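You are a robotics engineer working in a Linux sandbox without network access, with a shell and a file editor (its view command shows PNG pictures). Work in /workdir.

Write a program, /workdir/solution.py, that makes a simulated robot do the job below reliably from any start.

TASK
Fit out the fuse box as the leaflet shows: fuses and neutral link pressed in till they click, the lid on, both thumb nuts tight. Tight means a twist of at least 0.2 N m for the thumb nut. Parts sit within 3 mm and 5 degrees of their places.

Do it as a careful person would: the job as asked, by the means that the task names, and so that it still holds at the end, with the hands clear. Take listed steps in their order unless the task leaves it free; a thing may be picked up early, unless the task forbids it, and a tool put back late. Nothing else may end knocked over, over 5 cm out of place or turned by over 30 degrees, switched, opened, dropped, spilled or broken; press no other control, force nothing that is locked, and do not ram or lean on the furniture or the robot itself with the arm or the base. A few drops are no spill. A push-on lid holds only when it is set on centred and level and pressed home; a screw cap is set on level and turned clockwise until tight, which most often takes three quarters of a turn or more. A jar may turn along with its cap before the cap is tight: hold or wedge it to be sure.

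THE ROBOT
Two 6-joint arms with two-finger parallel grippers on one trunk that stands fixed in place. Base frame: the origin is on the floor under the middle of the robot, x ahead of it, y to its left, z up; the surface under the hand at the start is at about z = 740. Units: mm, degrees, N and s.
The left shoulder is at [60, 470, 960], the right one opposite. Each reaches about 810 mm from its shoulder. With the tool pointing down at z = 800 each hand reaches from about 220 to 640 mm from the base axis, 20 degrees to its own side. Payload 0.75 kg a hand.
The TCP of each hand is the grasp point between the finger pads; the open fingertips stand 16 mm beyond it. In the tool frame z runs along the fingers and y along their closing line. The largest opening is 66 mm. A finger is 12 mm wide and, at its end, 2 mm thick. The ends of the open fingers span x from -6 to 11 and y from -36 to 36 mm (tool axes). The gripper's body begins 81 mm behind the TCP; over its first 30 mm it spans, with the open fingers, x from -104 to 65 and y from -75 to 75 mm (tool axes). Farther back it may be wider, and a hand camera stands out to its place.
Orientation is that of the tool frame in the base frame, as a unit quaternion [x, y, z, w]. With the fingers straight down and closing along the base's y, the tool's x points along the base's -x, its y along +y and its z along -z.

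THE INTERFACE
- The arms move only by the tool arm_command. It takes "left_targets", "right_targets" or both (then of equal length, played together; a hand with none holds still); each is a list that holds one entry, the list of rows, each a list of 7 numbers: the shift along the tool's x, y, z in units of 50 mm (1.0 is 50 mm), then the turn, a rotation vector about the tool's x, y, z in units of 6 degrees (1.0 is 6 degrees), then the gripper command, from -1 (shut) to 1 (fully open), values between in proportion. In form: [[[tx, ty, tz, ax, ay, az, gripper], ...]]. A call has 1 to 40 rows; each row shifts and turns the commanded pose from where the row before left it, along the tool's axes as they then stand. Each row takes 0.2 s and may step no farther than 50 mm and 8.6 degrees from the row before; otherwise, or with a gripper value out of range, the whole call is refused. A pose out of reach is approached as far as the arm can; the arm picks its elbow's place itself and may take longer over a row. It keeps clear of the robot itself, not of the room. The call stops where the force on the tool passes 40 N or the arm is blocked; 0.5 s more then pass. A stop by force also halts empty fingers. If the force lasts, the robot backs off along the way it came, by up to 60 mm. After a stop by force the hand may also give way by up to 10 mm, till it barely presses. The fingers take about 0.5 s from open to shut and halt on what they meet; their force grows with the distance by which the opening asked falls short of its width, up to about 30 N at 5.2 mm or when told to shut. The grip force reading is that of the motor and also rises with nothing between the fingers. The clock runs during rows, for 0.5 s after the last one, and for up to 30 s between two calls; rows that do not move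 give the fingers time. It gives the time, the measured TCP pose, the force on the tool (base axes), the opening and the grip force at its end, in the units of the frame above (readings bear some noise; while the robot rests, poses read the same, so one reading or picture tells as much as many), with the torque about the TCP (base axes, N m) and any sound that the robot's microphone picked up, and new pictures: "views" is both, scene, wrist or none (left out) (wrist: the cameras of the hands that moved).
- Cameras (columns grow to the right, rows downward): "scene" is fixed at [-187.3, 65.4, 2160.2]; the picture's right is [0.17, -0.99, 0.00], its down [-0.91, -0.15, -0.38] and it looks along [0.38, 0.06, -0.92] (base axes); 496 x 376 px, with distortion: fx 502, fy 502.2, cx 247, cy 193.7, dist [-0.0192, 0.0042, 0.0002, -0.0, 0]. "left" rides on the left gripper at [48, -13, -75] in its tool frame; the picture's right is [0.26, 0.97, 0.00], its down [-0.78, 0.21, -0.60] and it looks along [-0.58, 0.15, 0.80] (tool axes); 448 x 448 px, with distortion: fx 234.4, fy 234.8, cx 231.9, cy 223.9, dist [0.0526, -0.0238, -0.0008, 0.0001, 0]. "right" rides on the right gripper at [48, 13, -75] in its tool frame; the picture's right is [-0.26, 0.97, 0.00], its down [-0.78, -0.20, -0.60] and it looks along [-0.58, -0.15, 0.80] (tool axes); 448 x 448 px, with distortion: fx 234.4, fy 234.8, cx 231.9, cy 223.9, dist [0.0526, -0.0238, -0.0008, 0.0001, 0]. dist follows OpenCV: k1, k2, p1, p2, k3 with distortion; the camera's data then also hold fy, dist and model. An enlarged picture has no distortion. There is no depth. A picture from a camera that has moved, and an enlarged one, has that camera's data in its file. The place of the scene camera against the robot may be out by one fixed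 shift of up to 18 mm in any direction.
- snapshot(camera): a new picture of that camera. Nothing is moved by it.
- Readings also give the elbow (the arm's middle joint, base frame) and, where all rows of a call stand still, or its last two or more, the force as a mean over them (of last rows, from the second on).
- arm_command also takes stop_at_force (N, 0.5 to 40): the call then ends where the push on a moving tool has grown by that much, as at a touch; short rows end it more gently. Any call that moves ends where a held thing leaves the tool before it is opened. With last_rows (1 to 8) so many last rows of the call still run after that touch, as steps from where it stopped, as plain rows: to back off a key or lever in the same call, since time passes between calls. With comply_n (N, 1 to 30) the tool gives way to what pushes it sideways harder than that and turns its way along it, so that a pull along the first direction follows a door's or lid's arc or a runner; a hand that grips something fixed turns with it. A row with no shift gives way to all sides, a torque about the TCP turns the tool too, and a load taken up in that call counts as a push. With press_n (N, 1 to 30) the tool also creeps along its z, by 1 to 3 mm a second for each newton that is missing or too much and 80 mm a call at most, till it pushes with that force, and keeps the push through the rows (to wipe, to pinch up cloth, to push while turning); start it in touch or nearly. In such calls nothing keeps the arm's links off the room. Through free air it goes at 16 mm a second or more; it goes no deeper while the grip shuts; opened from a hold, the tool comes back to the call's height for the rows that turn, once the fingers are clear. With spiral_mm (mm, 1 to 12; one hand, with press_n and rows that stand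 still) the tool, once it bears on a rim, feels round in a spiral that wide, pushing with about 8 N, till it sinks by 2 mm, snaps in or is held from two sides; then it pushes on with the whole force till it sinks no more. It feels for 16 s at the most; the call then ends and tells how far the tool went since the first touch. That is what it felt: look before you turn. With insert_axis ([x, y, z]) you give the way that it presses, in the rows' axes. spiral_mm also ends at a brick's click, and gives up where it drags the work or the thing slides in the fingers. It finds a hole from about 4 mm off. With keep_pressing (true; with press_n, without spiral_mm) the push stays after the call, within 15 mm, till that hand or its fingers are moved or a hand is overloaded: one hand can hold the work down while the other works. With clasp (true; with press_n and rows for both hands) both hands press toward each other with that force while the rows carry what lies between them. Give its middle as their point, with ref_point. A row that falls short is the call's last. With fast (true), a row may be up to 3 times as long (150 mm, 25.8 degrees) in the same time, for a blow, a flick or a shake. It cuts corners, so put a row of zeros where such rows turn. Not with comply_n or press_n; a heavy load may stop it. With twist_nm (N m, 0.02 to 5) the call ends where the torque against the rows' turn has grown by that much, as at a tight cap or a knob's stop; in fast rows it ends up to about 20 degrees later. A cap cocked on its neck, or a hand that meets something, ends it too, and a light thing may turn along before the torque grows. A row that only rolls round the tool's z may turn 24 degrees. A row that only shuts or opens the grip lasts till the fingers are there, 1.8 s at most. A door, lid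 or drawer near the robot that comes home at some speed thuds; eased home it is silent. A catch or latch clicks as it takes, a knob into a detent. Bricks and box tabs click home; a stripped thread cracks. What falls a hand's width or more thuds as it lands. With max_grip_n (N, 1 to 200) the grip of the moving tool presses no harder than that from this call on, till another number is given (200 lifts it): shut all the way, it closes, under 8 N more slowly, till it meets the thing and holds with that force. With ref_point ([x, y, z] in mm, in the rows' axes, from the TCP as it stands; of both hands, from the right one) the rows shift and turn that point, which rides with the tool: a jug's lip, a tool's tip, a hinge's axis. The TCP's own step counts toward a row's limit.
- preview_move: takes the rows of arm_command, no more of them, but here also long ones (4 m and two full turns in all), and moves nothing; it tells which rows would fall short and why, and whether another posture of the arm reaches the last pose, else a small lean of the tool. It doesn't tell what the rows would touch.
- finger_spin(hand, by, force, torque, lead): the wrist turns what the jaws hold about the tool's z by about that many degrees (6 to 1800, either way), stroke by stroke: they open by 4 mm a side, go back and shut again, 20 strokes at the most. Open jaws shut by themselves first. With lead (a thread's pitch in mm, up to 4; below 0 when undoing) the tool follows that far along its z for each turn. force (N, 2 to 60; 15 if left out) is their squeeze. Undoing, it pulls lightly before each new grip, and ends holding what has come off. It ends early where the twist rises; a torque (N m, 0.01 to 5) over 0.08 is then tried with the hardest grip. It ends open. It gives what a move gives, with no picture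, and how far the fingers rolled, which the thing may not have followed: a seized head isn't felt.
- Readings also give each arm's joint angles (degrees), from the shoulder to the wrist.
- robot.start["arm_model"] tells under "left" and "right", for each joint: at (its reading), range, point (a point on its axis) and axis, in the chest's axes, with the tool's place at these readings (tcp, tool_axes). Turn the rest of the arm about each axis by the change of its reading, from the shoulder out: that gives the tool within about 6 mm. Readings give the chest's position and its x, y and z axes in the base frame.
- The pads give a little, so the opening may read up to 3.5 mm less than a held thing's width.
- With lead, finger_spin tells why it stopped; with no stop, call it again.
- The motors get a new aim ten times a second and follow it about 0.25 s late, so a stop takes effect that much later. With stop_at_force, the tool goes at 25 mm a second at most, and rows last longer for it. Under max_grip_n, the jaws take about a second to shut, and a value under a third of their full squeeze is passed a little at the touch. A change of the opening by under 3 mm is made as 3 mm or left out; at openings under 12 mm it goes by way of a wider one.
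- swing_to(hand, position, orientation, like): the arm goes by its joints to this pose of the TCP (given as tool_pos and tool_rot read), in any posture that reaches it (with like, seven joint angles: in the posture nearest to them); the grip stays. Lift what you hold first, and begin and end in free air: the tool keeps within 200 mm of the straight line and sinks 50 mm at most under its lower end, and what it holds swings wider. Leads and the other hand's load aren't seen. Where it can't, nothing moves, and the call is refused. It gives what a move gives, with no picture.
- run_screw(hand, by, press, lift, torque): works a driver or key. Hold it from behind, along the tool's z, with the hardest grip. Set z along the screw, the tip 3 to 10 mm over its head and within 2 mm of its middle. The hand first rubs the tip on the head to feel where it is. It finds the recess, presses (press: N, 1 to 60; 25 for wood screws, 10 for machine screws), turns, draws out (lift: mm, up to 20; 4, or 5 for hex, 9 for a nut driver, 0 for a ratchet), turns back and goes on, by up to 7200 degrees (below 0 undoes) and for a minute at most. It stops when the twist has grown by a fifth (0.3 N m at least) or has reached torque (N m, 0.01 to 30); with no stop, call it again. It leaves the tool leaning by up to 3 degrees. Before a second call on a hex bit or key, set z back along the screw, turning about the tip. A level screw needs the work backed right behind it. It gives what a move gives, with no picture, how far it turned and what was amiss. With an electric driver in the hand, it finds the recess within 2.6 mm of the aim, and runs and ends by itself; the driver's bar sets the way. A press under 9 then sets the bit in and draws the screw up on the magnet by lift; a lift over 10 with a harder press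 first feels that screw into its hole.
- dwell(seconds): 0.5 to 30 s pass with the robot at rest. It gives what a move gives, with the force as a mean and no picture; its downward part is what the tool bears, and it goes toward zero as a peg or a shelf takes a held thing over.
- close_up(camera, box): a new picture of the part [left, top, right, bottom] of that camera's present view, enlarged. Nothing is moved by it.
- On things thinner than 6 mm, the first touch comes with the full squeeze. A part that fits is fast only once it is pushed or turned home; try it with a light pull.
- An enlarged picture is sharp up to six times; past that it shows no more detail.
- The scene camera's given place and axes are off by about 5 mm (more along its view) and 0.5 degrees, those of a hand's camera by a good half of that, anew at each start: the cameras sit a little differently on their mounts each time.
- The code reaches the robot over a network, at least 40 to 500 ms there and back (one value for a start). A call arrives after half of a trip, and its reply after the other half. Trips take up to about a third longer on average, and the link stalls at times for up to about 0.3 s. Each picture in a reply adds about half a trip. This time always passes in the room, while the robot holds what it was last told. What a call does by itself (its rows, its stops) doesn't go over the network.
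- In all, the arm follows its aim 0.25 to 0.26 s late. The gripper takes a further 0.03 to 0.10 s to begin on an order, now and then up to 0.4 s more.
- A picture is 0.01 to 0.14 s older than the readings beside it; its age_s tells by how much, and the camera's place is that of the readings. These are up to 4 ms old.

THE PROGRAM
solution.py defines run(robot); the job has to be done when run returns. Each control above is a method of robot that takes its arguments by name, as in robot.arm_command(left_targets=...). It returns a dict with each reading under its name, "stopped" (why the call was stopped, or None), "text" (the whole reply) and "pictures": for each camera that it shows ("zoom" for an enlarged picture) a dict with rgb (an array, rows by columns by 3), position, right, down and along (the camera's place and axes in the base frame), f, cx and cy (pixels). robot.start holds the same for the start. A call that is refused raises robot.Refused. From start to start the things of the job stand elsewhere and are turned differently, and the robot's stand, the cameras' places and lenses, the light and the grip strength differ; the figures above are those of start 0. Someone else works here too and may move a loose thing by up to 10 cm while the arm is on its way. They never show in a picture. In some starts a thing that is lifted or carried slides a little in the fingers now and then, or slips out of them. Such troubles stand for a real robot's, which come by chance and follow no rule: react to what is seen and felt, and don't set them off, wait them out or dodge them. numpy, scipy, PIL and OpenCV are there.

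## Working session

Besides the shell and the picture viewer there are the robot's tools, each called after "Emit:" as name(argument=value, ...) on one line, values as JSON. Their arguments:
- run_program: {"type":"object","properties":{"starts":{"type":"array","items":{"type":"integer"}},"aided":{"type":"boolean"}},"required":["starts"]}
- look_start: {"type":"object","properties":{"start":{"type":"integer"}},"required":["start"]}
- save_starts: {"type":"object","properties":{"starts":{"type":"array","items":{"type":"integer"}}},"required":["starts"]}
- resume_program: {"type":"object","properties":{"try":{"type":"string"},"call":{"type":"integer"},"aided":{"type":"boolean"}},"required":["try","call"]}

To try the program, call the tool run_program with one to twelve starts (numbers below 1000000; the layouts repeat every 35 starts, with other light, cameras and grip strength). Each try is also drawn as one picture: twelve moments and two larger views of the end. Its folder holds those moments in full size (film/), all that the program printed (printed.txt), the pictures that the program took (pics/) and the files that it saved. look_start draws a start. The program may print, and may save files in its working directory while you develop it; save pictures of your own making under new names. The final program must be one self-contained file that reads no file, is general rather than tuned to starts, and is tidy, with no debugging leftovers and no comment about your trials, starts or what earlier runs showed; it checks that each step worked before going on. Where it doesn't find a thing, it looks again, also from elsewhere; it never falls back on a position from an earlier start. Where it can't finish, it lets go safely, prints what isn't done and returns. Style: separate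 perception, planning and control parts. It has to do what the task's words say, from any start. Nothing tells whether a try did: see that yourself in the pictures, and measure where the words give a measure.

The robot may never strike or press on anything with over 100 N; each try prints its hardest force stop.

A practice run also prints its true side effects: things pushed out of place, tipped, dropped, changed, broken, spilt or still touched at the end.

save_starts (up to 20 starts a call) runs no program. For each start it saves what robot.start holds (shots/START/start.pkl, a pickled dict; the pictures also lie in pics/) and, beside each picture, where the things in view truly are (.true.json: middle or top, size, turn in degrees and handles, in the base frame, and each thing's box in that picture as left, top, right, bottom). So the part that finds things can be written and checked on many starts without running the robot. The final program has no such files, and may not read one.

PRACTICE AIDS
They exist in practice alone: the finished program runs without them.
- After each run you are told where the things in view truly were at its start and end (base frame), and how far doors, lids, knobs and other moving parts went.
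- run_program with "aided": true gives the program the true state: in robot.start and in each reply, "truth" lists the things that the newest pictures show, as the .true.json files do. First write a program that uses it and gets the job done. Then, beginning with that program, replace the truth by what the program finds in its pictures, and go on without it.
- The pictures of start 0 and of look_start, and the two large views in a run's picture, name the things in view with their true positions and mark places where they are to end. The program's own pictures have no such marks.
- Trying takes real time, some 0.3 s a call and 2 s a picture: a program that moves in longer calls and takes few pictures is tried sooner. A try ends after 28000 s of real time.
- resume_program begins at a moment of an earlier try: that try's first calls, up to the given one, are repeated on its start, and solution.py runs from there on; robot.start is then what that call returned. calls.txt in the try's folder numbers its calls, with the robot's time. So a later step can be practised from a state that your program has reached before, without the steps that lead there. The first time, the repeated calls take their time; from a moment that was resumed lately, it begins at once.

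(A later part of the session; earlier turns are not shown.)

Emit:
run_program(starts=[47,52,38,39,40,42,43,44,46,48,50,53], aided=true)

```text
start 47: the program ran to its end; ended at 1601 s after 703 calls; force stops 0; side effects: none; picture: runs/025_start47/film.png
truly, at the start (base frame, mm): wide grommet middle [248.0, -57.0, 753.0], turned -37.0 degrees; narrow grommet middle [340.0, 278.0, 753.0], turned 18.0 degrees; narrow grommet middle [545.0, 131.0, 753.0], turned -156.0 degrees; partition middle [513.0, -92.0, 779.0], turned -90.0 degrees; partition middle [513.0, -137.0, 779.0], turned -90.0 degrees; partition middle [513.0, -179.0, 779.0], turned -90.0 degrees; terminal cover middle [388.0, -131.0, 752.0], turned -86.0 degrees; terminal cover middle [250.0, 310.0, 752.0], turned -89.0 degrees; box lid middle [472.0, 429.0, 778.0], turned -4.0 degrees; blade fuse middle [302.0, -193.0, 754.0], turned -26.0 degrees; blade fuse middle [287.0, -391.0, 754.0], turned -14.0 degrees; blade fuse middle [261.0, 63.0, 754.0], turned -14.0 degrees; neutral link middle [409.0, -326.0, 751.0], turned 147.0 degrees; thumb nut middle [543.0, -282.0, 750.0], turned 62.0 degrees; thumb nut middle [521.0, -355.0, 750.0], turned 178.0 degrees
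truly, at the end (base frame, mm): wide grommet middle [330.0, 100.0, 763.0], turned 90.0 degrees; narrow grommet middle [515.0, 130.0, 763.0], turned 90.0 degrees; narrow grommet middle [516.0, 66.0, 763.0], turned 90.0 degrees; partition middle [422.0, 100.0, 779.0], turned 90.0 degrees; partition middle [423.0, 52.0, 779.0], turned -90.0 degrees; partition middle [424.0, 148.0, 779.0], turned 90.0 degrees; terminal cover middle [366.0, 99.0, 782.0], turned -90.0 degrees; terminal cover middle [481.0, 99.0, 782.0], turned 90.0 degrees; box lid middle [423.0, 101.0, 814.0], turned -90.0 degrees; blade fuse middle [423.0, 172.0, 780.0], turned 90.0 degrees; blade fuse middle [423.0, 124.0, 780.0], turned 90.0 degrees; blade fuse middle [423.0, 76.0, 780.0], turned -90.0 degrees; neutral link middle [423.0, 28.0, 780.0], turned -90.0 degrees; thumb nut middle [343.0, 10.0, 840.0], turned -90.0 degrees; thumb nut middle [503.0, 190.0, 840.0], turned -84.0 degrees
fuse L1: something is in the way of the fingers at the fuse
The fuse box is fitted out.
calls 703 real 2925 s cpu 238 s

start 52: the program ran to its end; ended at 1817 s after 723 calls; force stops 0; side effects: none; picture: runs/025_start52/film.png
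truly, at the start (base frame, mm): wide grommet middle [435.0, -66.0, 753.0], turned 99.0 degrees; narrow grommet middle [336.0, 15.0, 753.0], turned -60.0 degrees; narrow grommet middle [276.0, 213.0, 753.0], turned -80.0 degrees; partition middle [513.0, -42.0, 779.0], turned -90.0 degrees; partition middle [513.0, -87.0, 779.0], turned -90.0 degrees; partition middle [513.0, -129.0, 779.0], turned -90.0 degrees; terminal cover middle [565.0, -242.0, 752.0], turned 89.0 degrees; terminal cover middle [268.0, 343.0, 752.0], turned 49.0 degrees; box lid middle [486.0, 457.0, 778.0], turned 102.0 degrees; blade fuse middle [250.0, 47.0, 754.0], turned 35.0 degrees; blade fuse middle [339.0, -246.0, 754.0], turned -107.0 degrees; blade fuse middle [488.0, -197.0, 754.0], turned 88.0 degrees; neutral link middle [325.0, -53.0, 751.0], turned 72.0 degrees; thumb nut middle [567.0, 112.0, 750.0], turned 118.0 degrees; thumb nut middle [347.0, -129.0, 750.0], turned 125.0 degrees
truly, at the end (base frame, mm): wide grommet middle [330.0, 150.0, 763.0], turned 90.0 degrees; narrow grommet middle [516.0, 115.0, 763.0], turned 90.0 degrees; narrow grommet middle [516.0, 180.0, 763.0], turned 90.0 degrees; partition middle [423.0, 101.0, 779.0], turned 90.0 degrees; partition middle [423.0, 150.0, 779.0], turned -90.0 degrees; partition middle [423.0, 197.0, 779.0], turned -90.0 degrees; terminal cover middle [365.0, 151.0, 782.0], turned 90.0 degrees; terminal cover middle [480.0, 150.0, 782.0], turned 90.0 degrees; box lid middle [422.0, 150.0, 814.0], turned -90.0 degrees; blade fuse middle [423.0, 126.0, 780.0], turned -90.0 degrees; blade fuse middle [423.0, 174.0, 780.0], turned -90.0 degrees; blade fuse middle [423.0, 222.0, 780.0], turned -90.0 degrees; neutral link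 middle [423.0, 78.0, 780.0], turned -90.0 degrees; thumb nut middle [503.0, 240.0, 840.0], turned -142.0 degrees; thumb nut middle [343.0, 60.0, 840.0], turned -152.0 degrees
partition 3: the fingers didn't close on the partition
lid: the lid isn't where it was
The fuse box is fitted out.
calls 723 real 3203 s cpu 222 s

start 38: the program ran to its end; ended at 437 s after 186 calls; force stops 0; side effects: none; picture: runs/025_start38/film.png
truly, at the start (base frame, mm): wide grommet middle [558.0, 153.0, 753.0], turned 112.0 degrees; narrow grommet middle [429.0, 426.0, 753.0], turned -120.0 degrees; narrow grommet middle [268.0, 274.0, 753.0], turned -110.0 degrees; partition middle [513.0, 59.0, 779.0], turned -90.0 degrees; partition middle [513.0, 14.0, 779.0], turned -90.0 degrees; partition middle [513.0, -29.0, 779.0], turned -90.0 degrees; terminal cover middle [429.0, -40.0, 752.0], turned -82.0 degrees; terminal cover middle [321.0, 489.0, 752.0], turned 85.0 degrees; box lid middle [545.0, 621.0, 778.0], turned 99.0 degrees; blade fuse middle [315.0, 71.0, 754.0], turned -86.0 degrees; blade fuse middle [632.0, -60.0, 754.0], turned -70.0 degrees; blade fuse middle [325.0, -70.0, 754.0], turned -109.0 degrees; neutral link middle [524.0, -113.0, 751.0], turned -139.0 degrees; thumb nut middle [517.0, -202.0, 750.0], turned -177.0 degrees; thumb nut middle [461.0, -218.0, 750.0], turned -139.0 degrees
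truly, at the end (base frame, mm): wide grommet middle [558.0, 153.0, 753.0], turned 112.0 degrees; narrow grommet middle [516.0, 280.0, 763.0], turned -90.0 degrees; narrow grommet middle [204.0, 335.0, 753.0], turned -100.0 degrees; partition middle [513.0, 59.0, 779.0], turned -90.0 degrees; partition middle [513.0, 14.0, 779.0], turned -90.0 degrees; partition middle [513.0, -29.0, 779.0], turned -90.0 degrees; terminal cover middle [429.0, -40.0, 752.0], turned -82.0 degrees; terminal cover middle [321.0, 489.0, 752.0], turned 85.0 degrees; box lid middle [545.0, 621.0, 778.0], turned 99.0 degrees; blade fuse middle [315.0, 71.0, 754.0], turned -86.0 degrees; blade fuse middle [632.0, -60.0, 754.0], turned -70.0 degrees; blade fuse middle [325.0, -70.0, 754.0], turned -109.0 degrees; neutral link middle [524.0, -113.0, 751.0], turned -139.0 degrees; thumb nut middle [517.0, -202.0, 750.0], turned -177.0 degrees; thumb nut middle [461.0, -218.0, 750.0], turned -139.0 degrees
far right grommet: the narrow grommet isn't where it was
far right grommet: the narrow grommet isn't where it was
far right grommet: the narrow grommet isn't where it was
far right grommet: the narrow grommet isn't where it was
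far right grommet: the narrow grommet isn't where it was
far right grommet: the narrow grommet isn't where it was
Not done: far right grommet, near grommet, fuse L1, fuse L2, fuse L3, neutral link, partition 1, partition 2, partition 3, green cover, yellow cover, lid, far thumb nut, near thumb nut
calls 186 real 812 s cpu 126 s

start 39: the program ran to its end; ended at 1752 s after 709 calls; force stops 0; side effects: none; picture: runs/025_start39/film.png
truly, at the start (base frame, mm): wide grommet middle [563.0, 115.0, 753.0], turned 59.0 degrees; narrow grommet middle [278.0, 324.0, 753.0], turned -86.0 degrees; narrow grommet middle [423.0, -16.0, 753.0], turned 113.0 degrees; partition middle [513.0, 9.0, 779.0], turned -90.0 degrees; partition middle [513.0, -36.0, 779.0], turned -90.0 degrees; partition middle [513.0, -79.0, 779.0], turned -90.0 degrees; terminal cover middle [360.0, -289.0, 752.0], turned -71.0 degrees; terminal cover middle [265.0, 527.0, 752.0], turned 95.0 degrees; box lid middle [442.0, 550.0, 778.0], turned 176.0 degrees; blade fuse middle [318.0, -44.0, 754.0], turned 52.0 degrees; blade fuse middle [243.0, -272.0, 754.0], turned -39.0 degrees; blade fuse middle [546.0, -254.0, 754.0], turned 113.0 degrees; neutral link middle [446.0, -194.0, 751.0], turned -2.0 degrees; thumb nut middle [288.0, 75.0, 750.0], turned -11.0 degrees; thumb nut middle [591.0, -77.0, 750.0], turned 74.0 degrees; leaflet middle [718.0, 169.0, 873.0], turned -92.0 degrees
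truly, at the end (base frame, mm): wide grommet middle [330.0, 200.0, 763.0], turned -90.0 degrees; narrow grommet middle [516.0, 230.0, 763.0], turned 90.0 degrees; narrow grommet middle [516.0, 166.0, 763.0], turned 90.0 degrees; partition middle [422.0, 153.0, 779.0], turned -90.0 degrees; partition middle [423.0, 200.0, 779.0], turned -90.0 degrees; partition middle [423.0, 248.0, 779.0], turned -90.0 degrees; terminal cover middle [365.0, 199.0, 782.0], turned -90.0 degrees; terminal cover middle [481.0, 199.0, 782.0], turned 90.0 degrees; box lid middle [423.0, 200.0, 814.0], turned -90.0 degrees; blade fuse middle [423.0, 224.0, 780.0], turned 90.0 degrees; blade fuse middle [423.0, 176.0, 780.0], turned 90.0 degrees; blade fuse middle [423.0, 272.0, 780.0], turned 90.0 degrees; neutral link middle [423.0, 128.0, 780.0], turned -90.0 degrees; thumb nut middle [503.0, 290.0, 840.0], turned 101.0 degrees; thumb nut middle [343.0, 110.0, 840.0], turned -44.0 degrees
The fuse box is fitted out.
calls 709 real 3070 s cpu 239 s

start 40: the program ran to its end; ended at 1791 s after 702 calls; force stops 0; side effects: none; picture: runs/025_start40/film.png
truly, at the start (base frame, mm): wide grommet middle [465.0, -128.0, 753.0], turned -160.0 degrees; narrow grommet middle [414.0, 266.0, 753.0], turned 162.0 degrees; narrow grommet middle [429.0, -76.0, 753.0], turned -163.0 degrees; partition middle [563.0, -91.0, 779.0], turned -90.0 degrees; partition middle [563.0, -136.0, 779.0], turned -90.0 degrees; partition middle [563.0, -179.0, 779.0], turned -90.0 degrees; terminal cover middle [433.0, -268.0, 752.0], turned 107.0 degrees; terminal cover middle [330.0, 326.0, 752.0], turned -171.0 degrees; box lid middle [551.0, 490.0, 778.0], turned 161.0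 degrees; blade fuse middle [336.0, -411.0, 754.0], turned -47.0 degrees; blade fuse middle [326.0, -197.0, 754.0], turned -121.0 degrees; blade fuse middle [315.0, -64.0, 754.0], turned 69.0 degrees; neutral link middle [329.0, -298.0, 764.0], turned -122.0 degrees; thumb nut middle [695.0, -321.0, 750.0], turned 95.0 degrees; thumb nut middle [451.0, -404.0, 750.0], turned -42.0 degrees; leaflet middle [729.0, 100.0, 873.0], turned -87.0 degrees
truly, at the end (base frame, mm): wide grommet middle [380.0, 100.0, 763.0], turned -90.0 degrees; narrow grommet middle [566.0, 130.0, 763.0], turned -90.0 degrees; narrow grommet middle [566.0, 66.0, 763.0], turned -90.0 degrees; partition middle [472.0, 52.0, 779.0], turned -90.0 degrees; partition middle [473.0, 148.0, 779.0], turned 90.0 degrees; partition middle [472.0, 100.0, 779.0], turned 90.0 degrees; terminal cover middle [414.0, 101.0, 782.0], turned -90.0 degrees; terminal cover middle [530.0, 101.0, 782.0], turned -90.0 degrees; box lid middle [474.0, 99.0, 814.0], turned -90.0 degrees; blade fuse middle [473.0, 124.0, 780.0], turned 90.0 degrees; blade fuse middle [473.0, 172.0, 780.0], turned 90.0 degrees; blade fuse middle [473.0, 76.0, 780.0], turned 90.0 degrees; neutral link middle [473.0, 28.0, 780.0], turned 90.0 degrees; thumb nut middle [393.0, 10.0, 840.0], turned -57.0 degrees; thumb nut middle [553.0, 190.0, 840.0], turned 20.0 degrees
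The fuse box is fitted out.
calls 702 real 3160 s cpu 210 s

start 42: the program ran to its end; ended at 1731 s after 755 calls; force stops 0; side effects: none; picture: runs/025_start42/film.png
truly, at the start (base frame, mm): wide grommet middle [406.0, 13.0, 753.0], turned 80.0 degrees; narrow grommet middle [558.0, 170.0, 753.0], turned 67.0 degrees; narrow grommet middle [314.0, -64.0, 753.0], turned -63.0 degrees; partition middle [513.0, 9.0, 779.0], turned -90.0 degrees; partition middle [513.0, -36.0, 779.0], turned -90.0 degrees; partition middle [513.0, -79.0, 779.0], turned -90.0 degrees; terminal cover middle [454.0, -271.0, 752.0], turned 119.0 degrees; terminal cover middle [254.0, 358.0, 752.0], turned -121.0 degrees; box lid middle [459.0, 501.0, 778.0], turned 63.0 degrees; blade fuse middle [326.0, 22.0, 754.0], turned -144.0 degrees; blade fuse middle [266.0, 189.0, 754.0], turned -162.0 degrees; blade fuse middle [394.0, -96.0, 754.0], turned -83.0 degrees; neutral link middle [283.0, -305.0, 751.0], turned 172.0 degrees; thumb nut middle [250.0, -155.0, 750.0], turned -125.0 degrees; thumb nut middle [355.0, -181.0, 750.0], turned 69.0 degrees
truly, at the end (base frame, mm): wide grommet middle [330.0, 200.0, 763.0], turned 90.0 degrees; narrow grommet middle [516.0, 166.0, 763.0], turned 90.0 degrees; narrow grommet middle [516.0, 230.0, 763.0], turned 90.0 degrees; partition middle [423.0, 152.0, 779.0], turned -90.0 degrees; partition middle [423.0, 200.0, 779.0], turned -90.0 degrees; partition middle [423.0, 248.0, 779.0], turned -90.0 degrees; terminal cover middle [364.0, 201.0, 782.0], turned -90.0 degrees; terminal cover middle [481.0, 201.0, 782.0], turned -90.0 degrees; box lid middle [422.0, 201.0, 814.0], turned -90.0 degrees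; blade fuse middle [423.0, 224.0, 780.0], turned 90.0 degrees; blade fuse middle [423.0, 176.0, 780.0], turned -90.0 degrees; blade fuse middle [423.0, 272.0, 780.0], turned 90.0 degrees; neutral link middle [423.0, 128.0, 780.0], turned 90.0 degrees; thumb nut middle [343.0, 110.0, 840.0], turned -75.0 degrees; thumb nut middle [503.0, 290.0, 840.0], turned -159.0 degrees
far right grommet: something is in the way of the narrow grommet
The fuse box is fitted out.
calls 755 real 3079 s cpu 242 s

start 43: the program ran to its end; ended at 2039 s after 830 calls; force stops 0; side effects: none; picture: runs/025_start43/film.png
truly, at the start (base frame, mm): wide grommet middle [325.0, -53.0, 753.0], turned -84.0 degrees; narrow grommet middle [314.0, 299.0, 753.0], turned -89.0 degrees; narrow grommet middle [367.0, -53.0, 753.0], turned -112.0 degrees; partition middle [513.0, -42.0, 779.0], turned -90.0 degrees; partition middle [513.0, -87.0, 779.0], turned -90.0 degrees; partition middle [513.0, -129.0, 779.0], turned -90.0 degrees; terminal cover middle [416.0, -119.0, 752.0], turned -88.0 degrees; terminal cover middle [252.0, 451.0, 752.0], turned -64.0 degrees; box lid middle [473.0, 448.0, 778.0], turned -95.0 degrees; blade fuse middle [249.0, 3.0, 754.0], turned -139.0 degrees; blade fuse middle [319.0, -231.0, 754.0], turned 57.0 degrees; blade fuse middle [254.0, -94.0, 754.0], turned 71.0 degrees; neutral link middle [618.0, -210.0, 751.0], turned -79.0 degrees; thumb nut middle [579.0, -279.0, 750.0], turned 91.0 degrees; thumb nut middle [448.0, -277.0, 750.0], turned -80.0 degrees
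truly, at the end (base frame, mm): wide grommet middle [330.0, 150.0, 763.0], turned -90.0 degrees; narrow grommet middle [516.0, 180.0, 763.0], turned 90.0 degrees; narrow grommet middle [517.0, 116.0, 763.0], turned -90.0 degrees; partition middle [423.0, 150.0, 779.0], turned -90.0 degrees; partition middle [423.0, 102.0, 779.0], turned 90.0 degrees; partition middle [423.0, 197.0, 779.0], turned 90.0 degrees; terminal cover middle [364.0, 151.0, 782.0], turned 90.0 degrees; terminal cover middle [482.0, 149.0, 782.0], turned -90.0 degrees; box lid middle [424.0, 149.0, 814.0], turned -90.0 degrees; blade fuse middle [423.0, 126.0, 780.0], turned 90.0 degrees; blade fuse middle [423.0, 222.0, 780.0], turned -90.0 degrees; blade fuse middle [423.0, 174.0, 780.0], turned 90.0 degrees; neutral link middle [423.0, 78.0, 780.0], turned -90.0 degrees; thumb nut middle [343.0, 60.0, 840.0], turned -28.0 degrees; thumb nut middle [503.0, 240.0, 840.0], turned 56.0 degrees
fuse L2: stopped in row 5 (right hand): the held thing left the tool; the commanded pose is now the measured one
green cover: the green cover didn't go home
near thumb nut: the left arm was held up
The fuse box is fitted out.
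calls 830 real 3427 s cpu 243 s

start 44: the program ran to its end; ended at 1567 s after 668 calls; force stops 0; side effects: none; picture: runs/025_start44/film.png
truly, at the start (base frame, mm): wide grommet middle [407.0, 95.0, 753.0], turned 9.0 degrees; narrow grommet middle [572.0, 236.0, 753.0], turned -62.0 degrees; narrow grommet middle [253.0, 324.0, 753.0], turned -130.0 degrees; partition middle [513.0, 59.0, 779.0], turned -90.0 degrees; partition middle [513.0, 14.0, 779.0], turned -90.0 degrees; partition middle [513.0, -29.0, 779.0], turned -90.0 degrees; terminal cover middle [469.0, -147.0, 752.0], turned -166.0 degrees; terminal cover middle [284.0, 484.0, 752.0], turned -95.0 degrees; box lid middle [462.0, 532.0, 778.0], turned 17.0 degrees; blade fuse middle [306.0, 49.0, 754.0], turned -167.0 degrees; blade fuse middle [567.0, 147.0, 754.0], turned -9.0 degrees; blade fuse middle [669.0, -144.0, 754.0], turned -152.0 degrees; neutral link middle [249.0, 169.0, 751.0], turned 96.0 degrees; thumb nut middle [231.0, 45.0, 750.0], turned 161.0 degrees; thumb nut middle [252.0, -164.0, 750.0], turned 170.0 degrees
truly, at the end (base frame, mm): wide grommet middle [330.0, 250.0, 763.0], turned 90.0 degrees; narrow grommet middle [516.0, 216.0, 763.0], turned -90.0 degrees; narrow grommet middle [516.0, 280.0, 763.0], turned 90.0 degrees; partition middle [423.0, 202.0, 779.0], turned 90.0 degrees; partition middle [424.0, 250.0, 779.0], turned 90.0 degrees; partition middle [423.0, 298.0, 779.0], turned 90.0 degrees; terminal cover middle [365.0, 250.0, 782.0], turned -90.0 degrees; terminal cover middle [482.0, 249.0, 782.0], turned -90.0 degrees; box lid middle [424.0, 251.0, 814.0], turned -90.0 degrees; blade fuse middle [423.0,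 274.0, 780.0], turned -90.0 degrees; blade fuse middle [423.0, 322.0, 780.0], turned 90.0 degrees; blade fuse middle [423.0, 226.0, 780.0], turned 90.0 degrees; neutral link middle [423.0, 178.0, 780.0], turned 90.0 degrees; thumb nut middle [503.0, 340.0, 840.0], turned -67.0 degrees; thumb nut middle [343.0, 160.0, 840.0], turned -94.0 degrees
The fuse box is fitted out.
calls 668 real 2817 s cpu 234 s

start 46: the program ran to its end; ended at 1640 s after 721 calls; force stops 0; side effects: none; picture: runs/025_start46/film.png
truly, at the start (base frame, mm): wide grommet middle [364.0, 284.0, 753.0], turned 116.0 degrees; narrow grommet middle [481.0, 279.0, 753.0], turned -151.0 degrees; narrow grommet middle [407.0, -175.0, 753.0], turned 97.0 degrees; partition middle [513.0, -92.0, 779.0], turned -90.0 degrees; partition middle [513.0, -137.0, 779.0], turned -90.0 degrees; partition middle [513.0, -179.0, 779.0], turned -90.0 degrees; terminal cover middle [326.0, -295.0, 752.0], turned 8.0 degrees; terminal cover middle [229.0, 323.0, 752.0], turned 101.0 degrees; box lid middle [524.0, 476.0, 778.0], turned 102.0 degrees; blade fuse middle [370.0, -62.0, 754.0], turned 59.0 degrees; blade fuse middle [275.0, -56.0, 754.0], turned -129.0 degrees; blade fuse middle [285.0, -173.0, 754.0], turned -70.0 degrees; neutral link middle [589.0, -357.0, 751.0], turned -112.0 degrees; thumb nut middle [350.0, -370.0, 750.0], turned -172.0 degrees; thumb nut middle [521.0, -262.0, 750.0], turned 12.0 degrees; leaflet middle [707.0, 85.0, 873.0], turned -91.0 degrees
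truly, at the end (base frame, mm): wide grommet middle [330.0, 100.0, 763.0], turned 90.0 degrees; narrow grommet middle [516.0, 130.0, 763.0], turned -90.0 degrees; narrow grommet middle [516.0, 66.0, 763.0], turned 90.0 degrees; partition middle [423.0, 100.0, 779.0], turned 90.0 degrees; partition middle [422.0, 51.0, 779.0], turned -90.0 degrees; partition middle [423.0, 147.0, 779.0], turned 90.0 degrees; terminal cover middle [365.0, 100.0, 782.0], turned 90.0 degrees; terminal cover middle [481.0, 99.0, 782.0], turned -90.0 degrees; box lid middle [423.0, 101.0, 814.0], turned -90.0 degrees; blade fuse middle [423.0, 76.0, 780.0], turned 90.0 degrees; blade fuse middle [423.0, 124.0, 780.0], turned -90.0 degrees; blade fuse middle [423.0, 172.0, 780.0], turned 90.0 degrees; neutral link middle [423.0, 28.0, 780.0], turned -90.0 degrees; thumb nut middle [343.0, 10.0, 840.0], turned -32.0 degrees; thumb nut middle [503.0, 190.0, 840.0], turned 151.0 degrees
The fuse box is fitted out.
calls 721 real 2952 s cpu 228 s

start 48: the program ran to its end; ended at 1683 s after 759 calls; force stops 0; side effects: none; picture: runs/025_start48/film.png
truly, at the start (base frame, mm): wide grommet middle [339.0, 210.0, 753.0], turned 128.0 degrees; narrow grommet middle [271.0, 184.0, 753.0], turned -69.0 degrees; narrow grommet middle [354.0, 88.0, 753.0], turned 177.0 degrees; partition middle [563.0, 9.0, 779.0], turned -90.0 degrees; partition middle [563.0, -36.0, 779.0], turned -90.0 degrees; partition middle [563.0, -79.0, 779.0], turned -90.0 degrees; terminal cover middle [518.0, -199.0, 752.0], turned 87.0 degrees; terminal cover middle [342.0, 469.0, 752.0], turned 105.0 degrees; box lid middle [509.0, 466.0, 778.0], turned -3.0 degrees; blade fuse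 middle [366.0, 2.0, 754.0], turned -52.0 degrees; blade fuse middle [504.0, 50.0, 754.0], turned -86.0 degrees; blade fuse middle [321.0, -91.0, 754.0], turned 88.0 degrees; neutral link middle [383.0, -151.0, 751.0], turned 75.0 degrees; thumb nut middle [617.0, -143.0, 750.0], turned -19.0 degrees; thumb nut middle [610.0, 136.0, 750.0], turned 86.0 degrees
truly, at the end (base frame, mm): wide grommet middle [380.0, 200.0, 763.0], turned 90.0 degrees; narrow grommet middle [566.0, 230.0, 763.0], turned 90.0 degrees; narrow grommet middle [566.0, 166.0, 763.0], turned 90.0 degrees; partition middle [472.0, 152.0, 779.0], turned -90.0 degrees; partition middle [473.0, 248.0, 779.0], turned -90.0 degrees; partition middle [472.0, 199.0, 779.0], turned 90.0 degrees; terminal cover middle [415.0, 199.0, 782.0], turned 90.0 degrees; terminal cover middle [531.0, 200.0, 782.0], turned 90.0 degrees; box lid middle [472.0, 201.0, 814.0], turned -90.0 degrees; blade fuse middle [473.0, 224.0, 780.0], turned 90.0 degrees; blade fuse middle [473.0, 176.0, 780.0], turned 90.0 degrees; blade fuse middle [473.0, 272.0, 780.0], turned 90.0 degrees; neutral link middle [473.0, 128.0, 780.0], turned -90.0 degrees; thumb nut middle [393.0, 110.0, 840.0], turned -153.0 degrees; thumb nut middle [553.0, 290.0, 840.0], turned -104.0 degrees
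neutral link: stopped in row 24 (right hand): the held thing left the tool; the commanded pose is now the measured one
The fuse box is fitted out.
calls 759 real 3004 s cpu 250 s

start 50: the program ran to its end; ended at 1817 s after 725 calls; force stops 0; side effects: none; picture: runs/025_start50/film.png
truly, at the start (base frame, mm): wide grommet middle [323.0, 34.0, 753.0], turned -146.0 degrees; narrow grommet middle [317.0, -24.0, 753.0], turned 135.0 degrees; narrow grommet middle [599.0, 158.0, 753.0], turned 75.0 degrees; partition middle [513.0, 8.0, 779.0], turned -90.0 degrees; partition middle [513.0, -37.0, 779.0], turned -90.0 degrees; partition middle [513.0, -79.0, 779.0], turned -90.0 degrees; terminal cover middle [402.0, -59.0, 752.0], turned 97.0 degrees; terminal cover middle [267.0, 373.0, 752.0], turned 106.0 degrees; box lid middle [501.0, 462.0, 778.0], turned 90.0 degrees; blade fuse middle [425.0, -301.0, 754.0], turned 134.0 degrees; blade fuse middle [567.0, 67.0, 754.0], turned 39.0 degrees; blade fuse middle [239.0, 25.0, 754.0], turned -30.0 degrees; neutral link middle [328.0, -111.0, 751.0], turned 6.0 degrees; thumb nut middle [502.0, -206.0, 750.0], turned 16.0 degrees; thumb nut middle [246.0, -182.0, 750.0], turned -172.0 degrees
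truly, at the end (base frame, mm): wide grommet middle [330.0, 200.0, 763.0], turned -90.0 degrees; narrow grommet middle [516.0, 230.0, 763.0], turned -90.0 degrees; narrow grommet middle [516.0, 166.0, 763.0], turned 90.0 degrees; partition middle [422.0, 151.0, 779.0], turned -90.0 degrees; partition middle [422.0, 248.0, 779.0], turned -90.0 degrees; partition middle [424.0, 200.0, 779.0], turned -90.0 degrees; terminal cover middle [365.0, 199.0, 782.0], turned 90.0 degrees; terminal cover middle [481.0, 199.0, 782.0], turned 90.0 degrees; box lid middle [422.0, 201.0, 814.0], turned -90.0 degrees; blade fuse middle [423.0, 272.0, 780.0], turned 90.0 degrees; blade fuse middle [423.0, 176.0, 780.0], turned 90.0 degrees; blade fuse middle [423.0, 224.0, 780.0], turned -90.0 degrees; neutral link middle [423.0, 128.0, 780.0], turned -90.0 degrees; thumb nut middle [503.0, 290.0, 840.0], turned 155.0 degrees; thumb nut middle [343.0, 110.0, 840.0], turned -67.0 degrees
neutral link: the fingers didn't close on the neutral link
The fuse box is fitted out.
calls 725 real 3151 s cpu 242 s

start 53: the program ran to its end; ended at 1428 s after 518 calls; force stops 0; side effects: none; picture: runs/025_start53/film.png
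truly, at the start (base frame, mm): wide grommet middle [229.0, 389.0, 753.0], turned 72.0 degrees; narrow grommet middle [343.0, 427.0, 753.0], turned 158.0 degrees; narrow grommet middle [250.0, 138.0, 753.0], turned 109.0 degrees; partition middle [463.0, 109.0, 779.0], turned -90.0 degrees; partition middle [463.0, 64.0, 779.0], turned -90.0 degrees; partition middle [463.0, 21.0, 779.0], turned -90.0 degrees; terminal cover middle [415.0, -51.0, 752.0], turned 6.0 degrees; terminal cover middle [216.0, 588.0, 752.0], turned -64.0 degrees; box lid middle [392.0, 581.0, 778.0], turned -92.0 degrees; blade fuse middle [229.0, 246.0, 754.0], turned 129.0 degrees; blade fuse middle [374.0, -131.0, 754.0], turned 45.0 degrees; blade fuse middle [352.0, 78.0, 754.0], turned 18.0 degrees; neutral link middle [283.0, -123.0, 751.0], turned -173.0 degrees; thumb nut middle [372.0, 155.0, 750.0], turned -102.0 degrees; thumb nut middle [491.0, 243.0, 750.0], turned 32.0 degrees; leaflet middle [651.0, 424.0, 873.0], turned -84.0 degrees
truly, at the end (base frame, mm): wide grommet middle [273.0, 4.0, 753.0], turned 31.0 degrees; narrow grommet middle [343.0, 427.0, 753.0], turned 158.0 degrees; narrow grommet middle [466.0, 330.0, 763.0], turned -90.0 degrees; partition middle [463.0, 108.0, 779.0], turned -90.0 degrees; partition middle [463.0, 64.0, 779.0], turned -90.0 degrees; partition middle [463.0, 21.0, 779.0], turned -90.0 degrees; terminal cover middle [415.0, -51.0, 752.0], turned 6.0 degrees; terminal cover middle [216.0, 588.0, 752.0], turned -64.0 degrees; box lid middle [392.0, 581.0, 778.0], turned -92.0 degrees; blade fuse middle [229.0, 246.0, 754.0], turned 129.0 degrees; blade fuse middle [374.0, -131.0, 754.0], turned 45.0 degrees; blade fuse middle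 [352.0, 78.0, 754.0], turned 18.0 degrees; neutral link middle [283.0, -123.0, 751.0], turned -173.0 degrees; thumb nut middle [372.0, 155.0, 750.0], turned -102.0 degrees; thumb nut middle [491.0, 243.0, 750.0], turned 32.0 degrees
far left grommet: the narrow grommet isn't where it was
far right grommet: something is in the way of the fingers at the narrow grommet
far right grommet: the left arm was held up
far right grommet: the narrow grommet didn't enter
far right grommet: the narrow grommet didn't enter
far right grommet: the narrow grommet didn't enter
far right grommet: something is in the way of the narrow grommet
Not done: far right grommet, near grommet, fuse L1, fuse L2, fuse L3, neutral link, partition 1, partition 2, partition 3, green cover, yellow cover, lid, far thumb nut, near thumb nut
calls 518 real 2402 s cpu 254 s
```

```bash
cd /workdir; grep -v "see  \|rows" runs/025_start38/dev.txt | sed 's/  */ /g; s/\[ /[/g' | cut -c1-170 | head -70
```

```text
 0 0s survey
 0 0s park left
 2 8s park right
 12 100s calibrate right
 12 100s park left
 18 167s calibrate left
 18 167s park right
 28 212s sweep
 28 212s park right
 28 212s peer left
 31 234s park right
 31 234s peer left
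 33 251s park right
 33 251s peer left
 35 272s park right
 35 272s peer left
 38 299s SPOT fuse#10 [320.2 71.9 754.5] up [0. 1. 0.] yaw -176
 38 299s SPOT fuse#11 [330.7 -66.3 754.5] up [-0. 1. 0.] yaw 160
 38 299s park right
 38 299s peer left
 40 316s park left
 41 325s peer right
 44 337s SPOT neutral link#6 [525.5 -114. 750.8] up [-0. 1. -0.] yaw -49
 44 337s park left
 44 337s peer right
 46 346s SPOT thumb nut#8 [461.3 -219.2 750.1] up [0. 0. 1.] yaw 0
 46 346s park left
 46 346s peer right
 49 359s TAKE left narrow grommet#14 [429.2 425.7 752.7] width 17.9 lean 0 q [7. 26.2 115.4 -2. 38.4 68.6]
 49 359s park right
 53 374s see+ narrow grommet#14 sup 0.70 n 497 d [-0.1 -0.2 -0.4 -0. -0.2 -0. ]
 57 384s shut 16.2 26.9
 57 384s withdraw left
 58 387s FIT left far left grommet lean 0 q [23. 41.5 82.4 -2.1 56. 114. ] offsets [-0.7 -0. -0.3 2.1 0.3 -1.7]
 58 387s enter left
 58 387s hover left
 67 422s RECEIVES True [-0.4 0.4 12.2 0.1 -0.1 0.2]
 67 422s press left
 73 443s HOLDS 0.65 True [0.3 0.6 -0.5 0. -0.1 0.1]
 73 443s PRESSED far left grommet [0.3 0.6 -0.5 0. -0.1 0.1] clicks 0
 73 443s release left
 74 447s withdraw left
 75 449s inspect left
 76 451s HOLDS 1.0 True [0.2 0.3 -0.4 -0.3 -0.1 0.1]
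 76 451s HOLDS 1.0 True [0.2 0.3 -0.4 -0.3 -0.1 0.1]
 77 453s TAKE left narrow grommet#13 [270. 273. 752.7] width 17.9 lean -10 q [37.7 15.7 137.3 19.8 25.8 -90.9]
 77 453s park right
 80 465s see+ narrow grommet#13 sup 0.73 n 488 d [-0.4 0.2 -0.4 -0.1 0.3 -0.4]
 82 471s see+ narrow grommet#13 sup 0.00 n 274 d [13. 1.9 0. 0. 0. -8.9]
 82 474s TROUBLE the narrow grommet isn't where it was
 82 474s recover
 82 474s withdraw left
 83 479s unload
 83 479s survey
 83 479s park left
 84 485s park right
 92 494s see+ rack#1 sup 0.74 n 293 d [1.4 -1.1 -0.2 -0.4 0.3 -0.1]
 92 495s see+ yellow cover#4 sup 0.70 n 483 d [3.7 -20.2 0.3 0.2 -0.1 0.2]
 92 495s see+ fuse#10 sup 0.45 n 24 d [-3.7 -5.2 0.1 0. -0. -4.2]
 92 496s see+ narrow grommet#13 sup 0.17 n 333 d [41.7 7.8 -0.1 -0.1 0.1 8.4]
 92 498s SPOT narrow grommet#13 [647.3 587.8 752.8] up [-0. 0. 1.] yaw 67
 92 498s sweep
 92 498s park right
 92 498s peer left
 95 509s park right
 95 509s peer left
 97 515s park right
 97 515s peer left
 99 524s park right
 99 524s peer left
```

```bash
cd /workdir; grep "TAKE\|FIT\|SPOT\|TROUBLE\|RECEIVES\|PRESSED\|HOLDS\|put_down" runs/025_start53/dev.txt | sed 's/  */ /g; s/\[ /[/g' | cut -c1-190 | head -70
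```

```text
 31 275s SPOT narrow grommet#14 [236. 390.8 752.8] up [0. -0. 1.] yaw 72
 49 363s TAKE left narrow grommet#13 [254.1 136.1 752.6] width 17.9 lean 30 q [62.6 46.6 81.6 -5.4 82.4 -6.3]
 53 385s TROUBLE the narrow grommet isn't where it was
 62 414s SPOT narrow grommet#13 [203.5 65. 752.8] up [0. 0. 1.] yaw 92
 82 521s TAKE left narrow grommet#13 [203.9 64.9 752.7] width 38 lean -20 q [62.3 38.6 93.8 20. 59.5 -128.4]
 93 560s put_down left
 100 587s TAKE left narrow grommet#13 [269.5 0.4 752.8] width 17.9 lean 0 q [66.2 47. 74.1 -1. 59.9 6.5]
 109 613s FIT left far left grommet lean 0 q [18.7 32.6 100.4 -1. 47.9 109.1] offsets [-0.3 -0.2 -0.2 1. -0.7 -0.6]
 115 650s RECEIVES True [-0.6 -0.6 11.3 -0.1 -0.4 0.3]
 120 670s HOLDS 0.65 True [0. -0.5 -0.5 0.2 -0.4 0.2]
 120 670s PRESSED far left grommet [0. -0.5 -0.5 0.2 -0.4 0.2] clicks 0
 123 680s HOLDS 1.0 True [-0. -0.4 -0.4 0.1 -0.1 0.1]
 123 680s HOLDS 1.0 True [-0. -0.4 -0.4 0.1 -0.1 0.1]
 124 685s TAKE left narrow grommet#14 [236.5 394. 752.8] width 17.9 lean 0 q [24.6 4.9 154.3 -1. 21.9 -83.6]
 133 718s TROUBLE something is in the way of the fingers at the narrow grommet
 162 844s TAKE left narrow grommet#14 [236.2 395.3 752.8] width 17.9 lean 0 q [22.2 4.9 154.6 -1. 21.7 94.1]
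 169 870s TROUBLE the left arm was held up
 199 991s TAKE left narrow grommet#14 [236.2 395.3 752.8] width 17.9 lean -30 q [-6.4 15.8 150.6 46.6 38.6 -158.6]
 208 1029s FIT left far right grommet lean -30 q [37.4 48.1 75.5 -25.3 77.6 137.5] offsets [-0.3 -0.2 -0.2 0.9 -0.8 -0.5]
 215 1072s RECEIVES False [0.2 1. 23.8 0.2 -0.1 -0.8]
 222 1106s RECEIVES False [0.4 0.3 19.7 0.3 0.3 -0.2]
 231 1146s RECEIVES False [2.2 1.4 23.4 0.2 -0.4 -0.9]
 238 1178s RECEIVES False [-1.5 0.4 21.8 0.5 12. -0.3]
 247 1218s RECEIVES False [-0.3 1.3 22.9 0.3 -0.1 -0.4]
 248 1224s TROUBLE the narrow grommet didn't enter
 249 1228s put_down left
 264 1286s SPOT wide grommet#12 [263.2 -3.9 752.8] up [-0. -0. 1.] yaw 30
 284 1377s TAKE left narrow grommet#14 [270. 0.2 752.7] width 17.9 lean -10 q [62.4 46.3 76. 10.8 59. -93.5]
 294 1415s FIT left far right grommet lean -10 q [30.5 39. 88.3 -11.4 59.2 126.7] offsets [-0.3 -0.2 -0.2 0.9 -0.8 -0.5]
 304 1467s RECEIVES False [0.7 0.7 23.7 0.4 -0.4 -0.5]
 311 1499s RECEIVES False [-1.7 5.2 24.2 1.1 -0.2 -0.3]
 318 1530s RECEIVES False [1.5 1.2 22.9 0.6 -0.5 -0.5]
 327 1568s RECEIVES False [0.1 0.3 20.7 0.5 0.3 -0.3]
 335 1604s RECEIVES False [-0.3 1.2 22.5 0.3 -0.5 -0.4]
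 336 1608s TROUBLE the narrow grommet didn't enter
 337 1612s put_down left
 352 1669s SPOT wide grommet#12 [243.7 65.2 752.8] up [-0. 0. 1.] yaw 30
 372 1762s TAKE left narrow grommet#14 [250.6 69. 752.8] width 17.9 lean 10 q [59.6 35.7 97.6 12.6 48.8 80.6]
 382 1797s FIT left far right grommet lean 10 q [22.2 34.2 97.9 11.8 45.7 103.8] offsets [-0.3 -0.2 -0.2 0.9 -0.8 -0.6]
 391 1841s RECEIVES False [0.3 -5.3 24.7 -1.2 1.3 0.2]
 402 1886s RECEIVES False [-0.2 -1.6 24.5 -0.9 0. -0.4]
 410 1923s RECEIVES False [-0.4 -1.2 24.7 -0.9 0. -0.2]
 417 1954s RECEIVES False [-0.3 -1. 24.6 -0.8 0. -0.1]
 424 1984s RECEIVES False [-0.6 -1.1 24.7 -0.8 -0.2 -0.3]
 425 1989s TROUBLE the narrow grommet didn't enter
 426 1992s put_down left
 447 2083s SPOT wide grommet#12 [355.7 422.8 752.8] up [0. -0. 1.] yaw 157
 460 2153s TAKE left narrow grommet#14 [251.2 -21. 752.7] width 17.9 lean 10 q [64.6 48.3 72.2 10.6 60.5 88.4]
 471 2191s FIT left far right grommet lean 10 q [31.2 39.6 87.2 -11.1 59.8 -52.7] offsets [-0.3 -0.2 -0.2 0.9 -0.8 -0.6]
 479 2232s RECEIVES False [1.4 0.7 22. -0.7 -16.7 0.2]
 483 2253s TROUBLE something is in the way of the narrow grommet
 484 2257s put_down left
```

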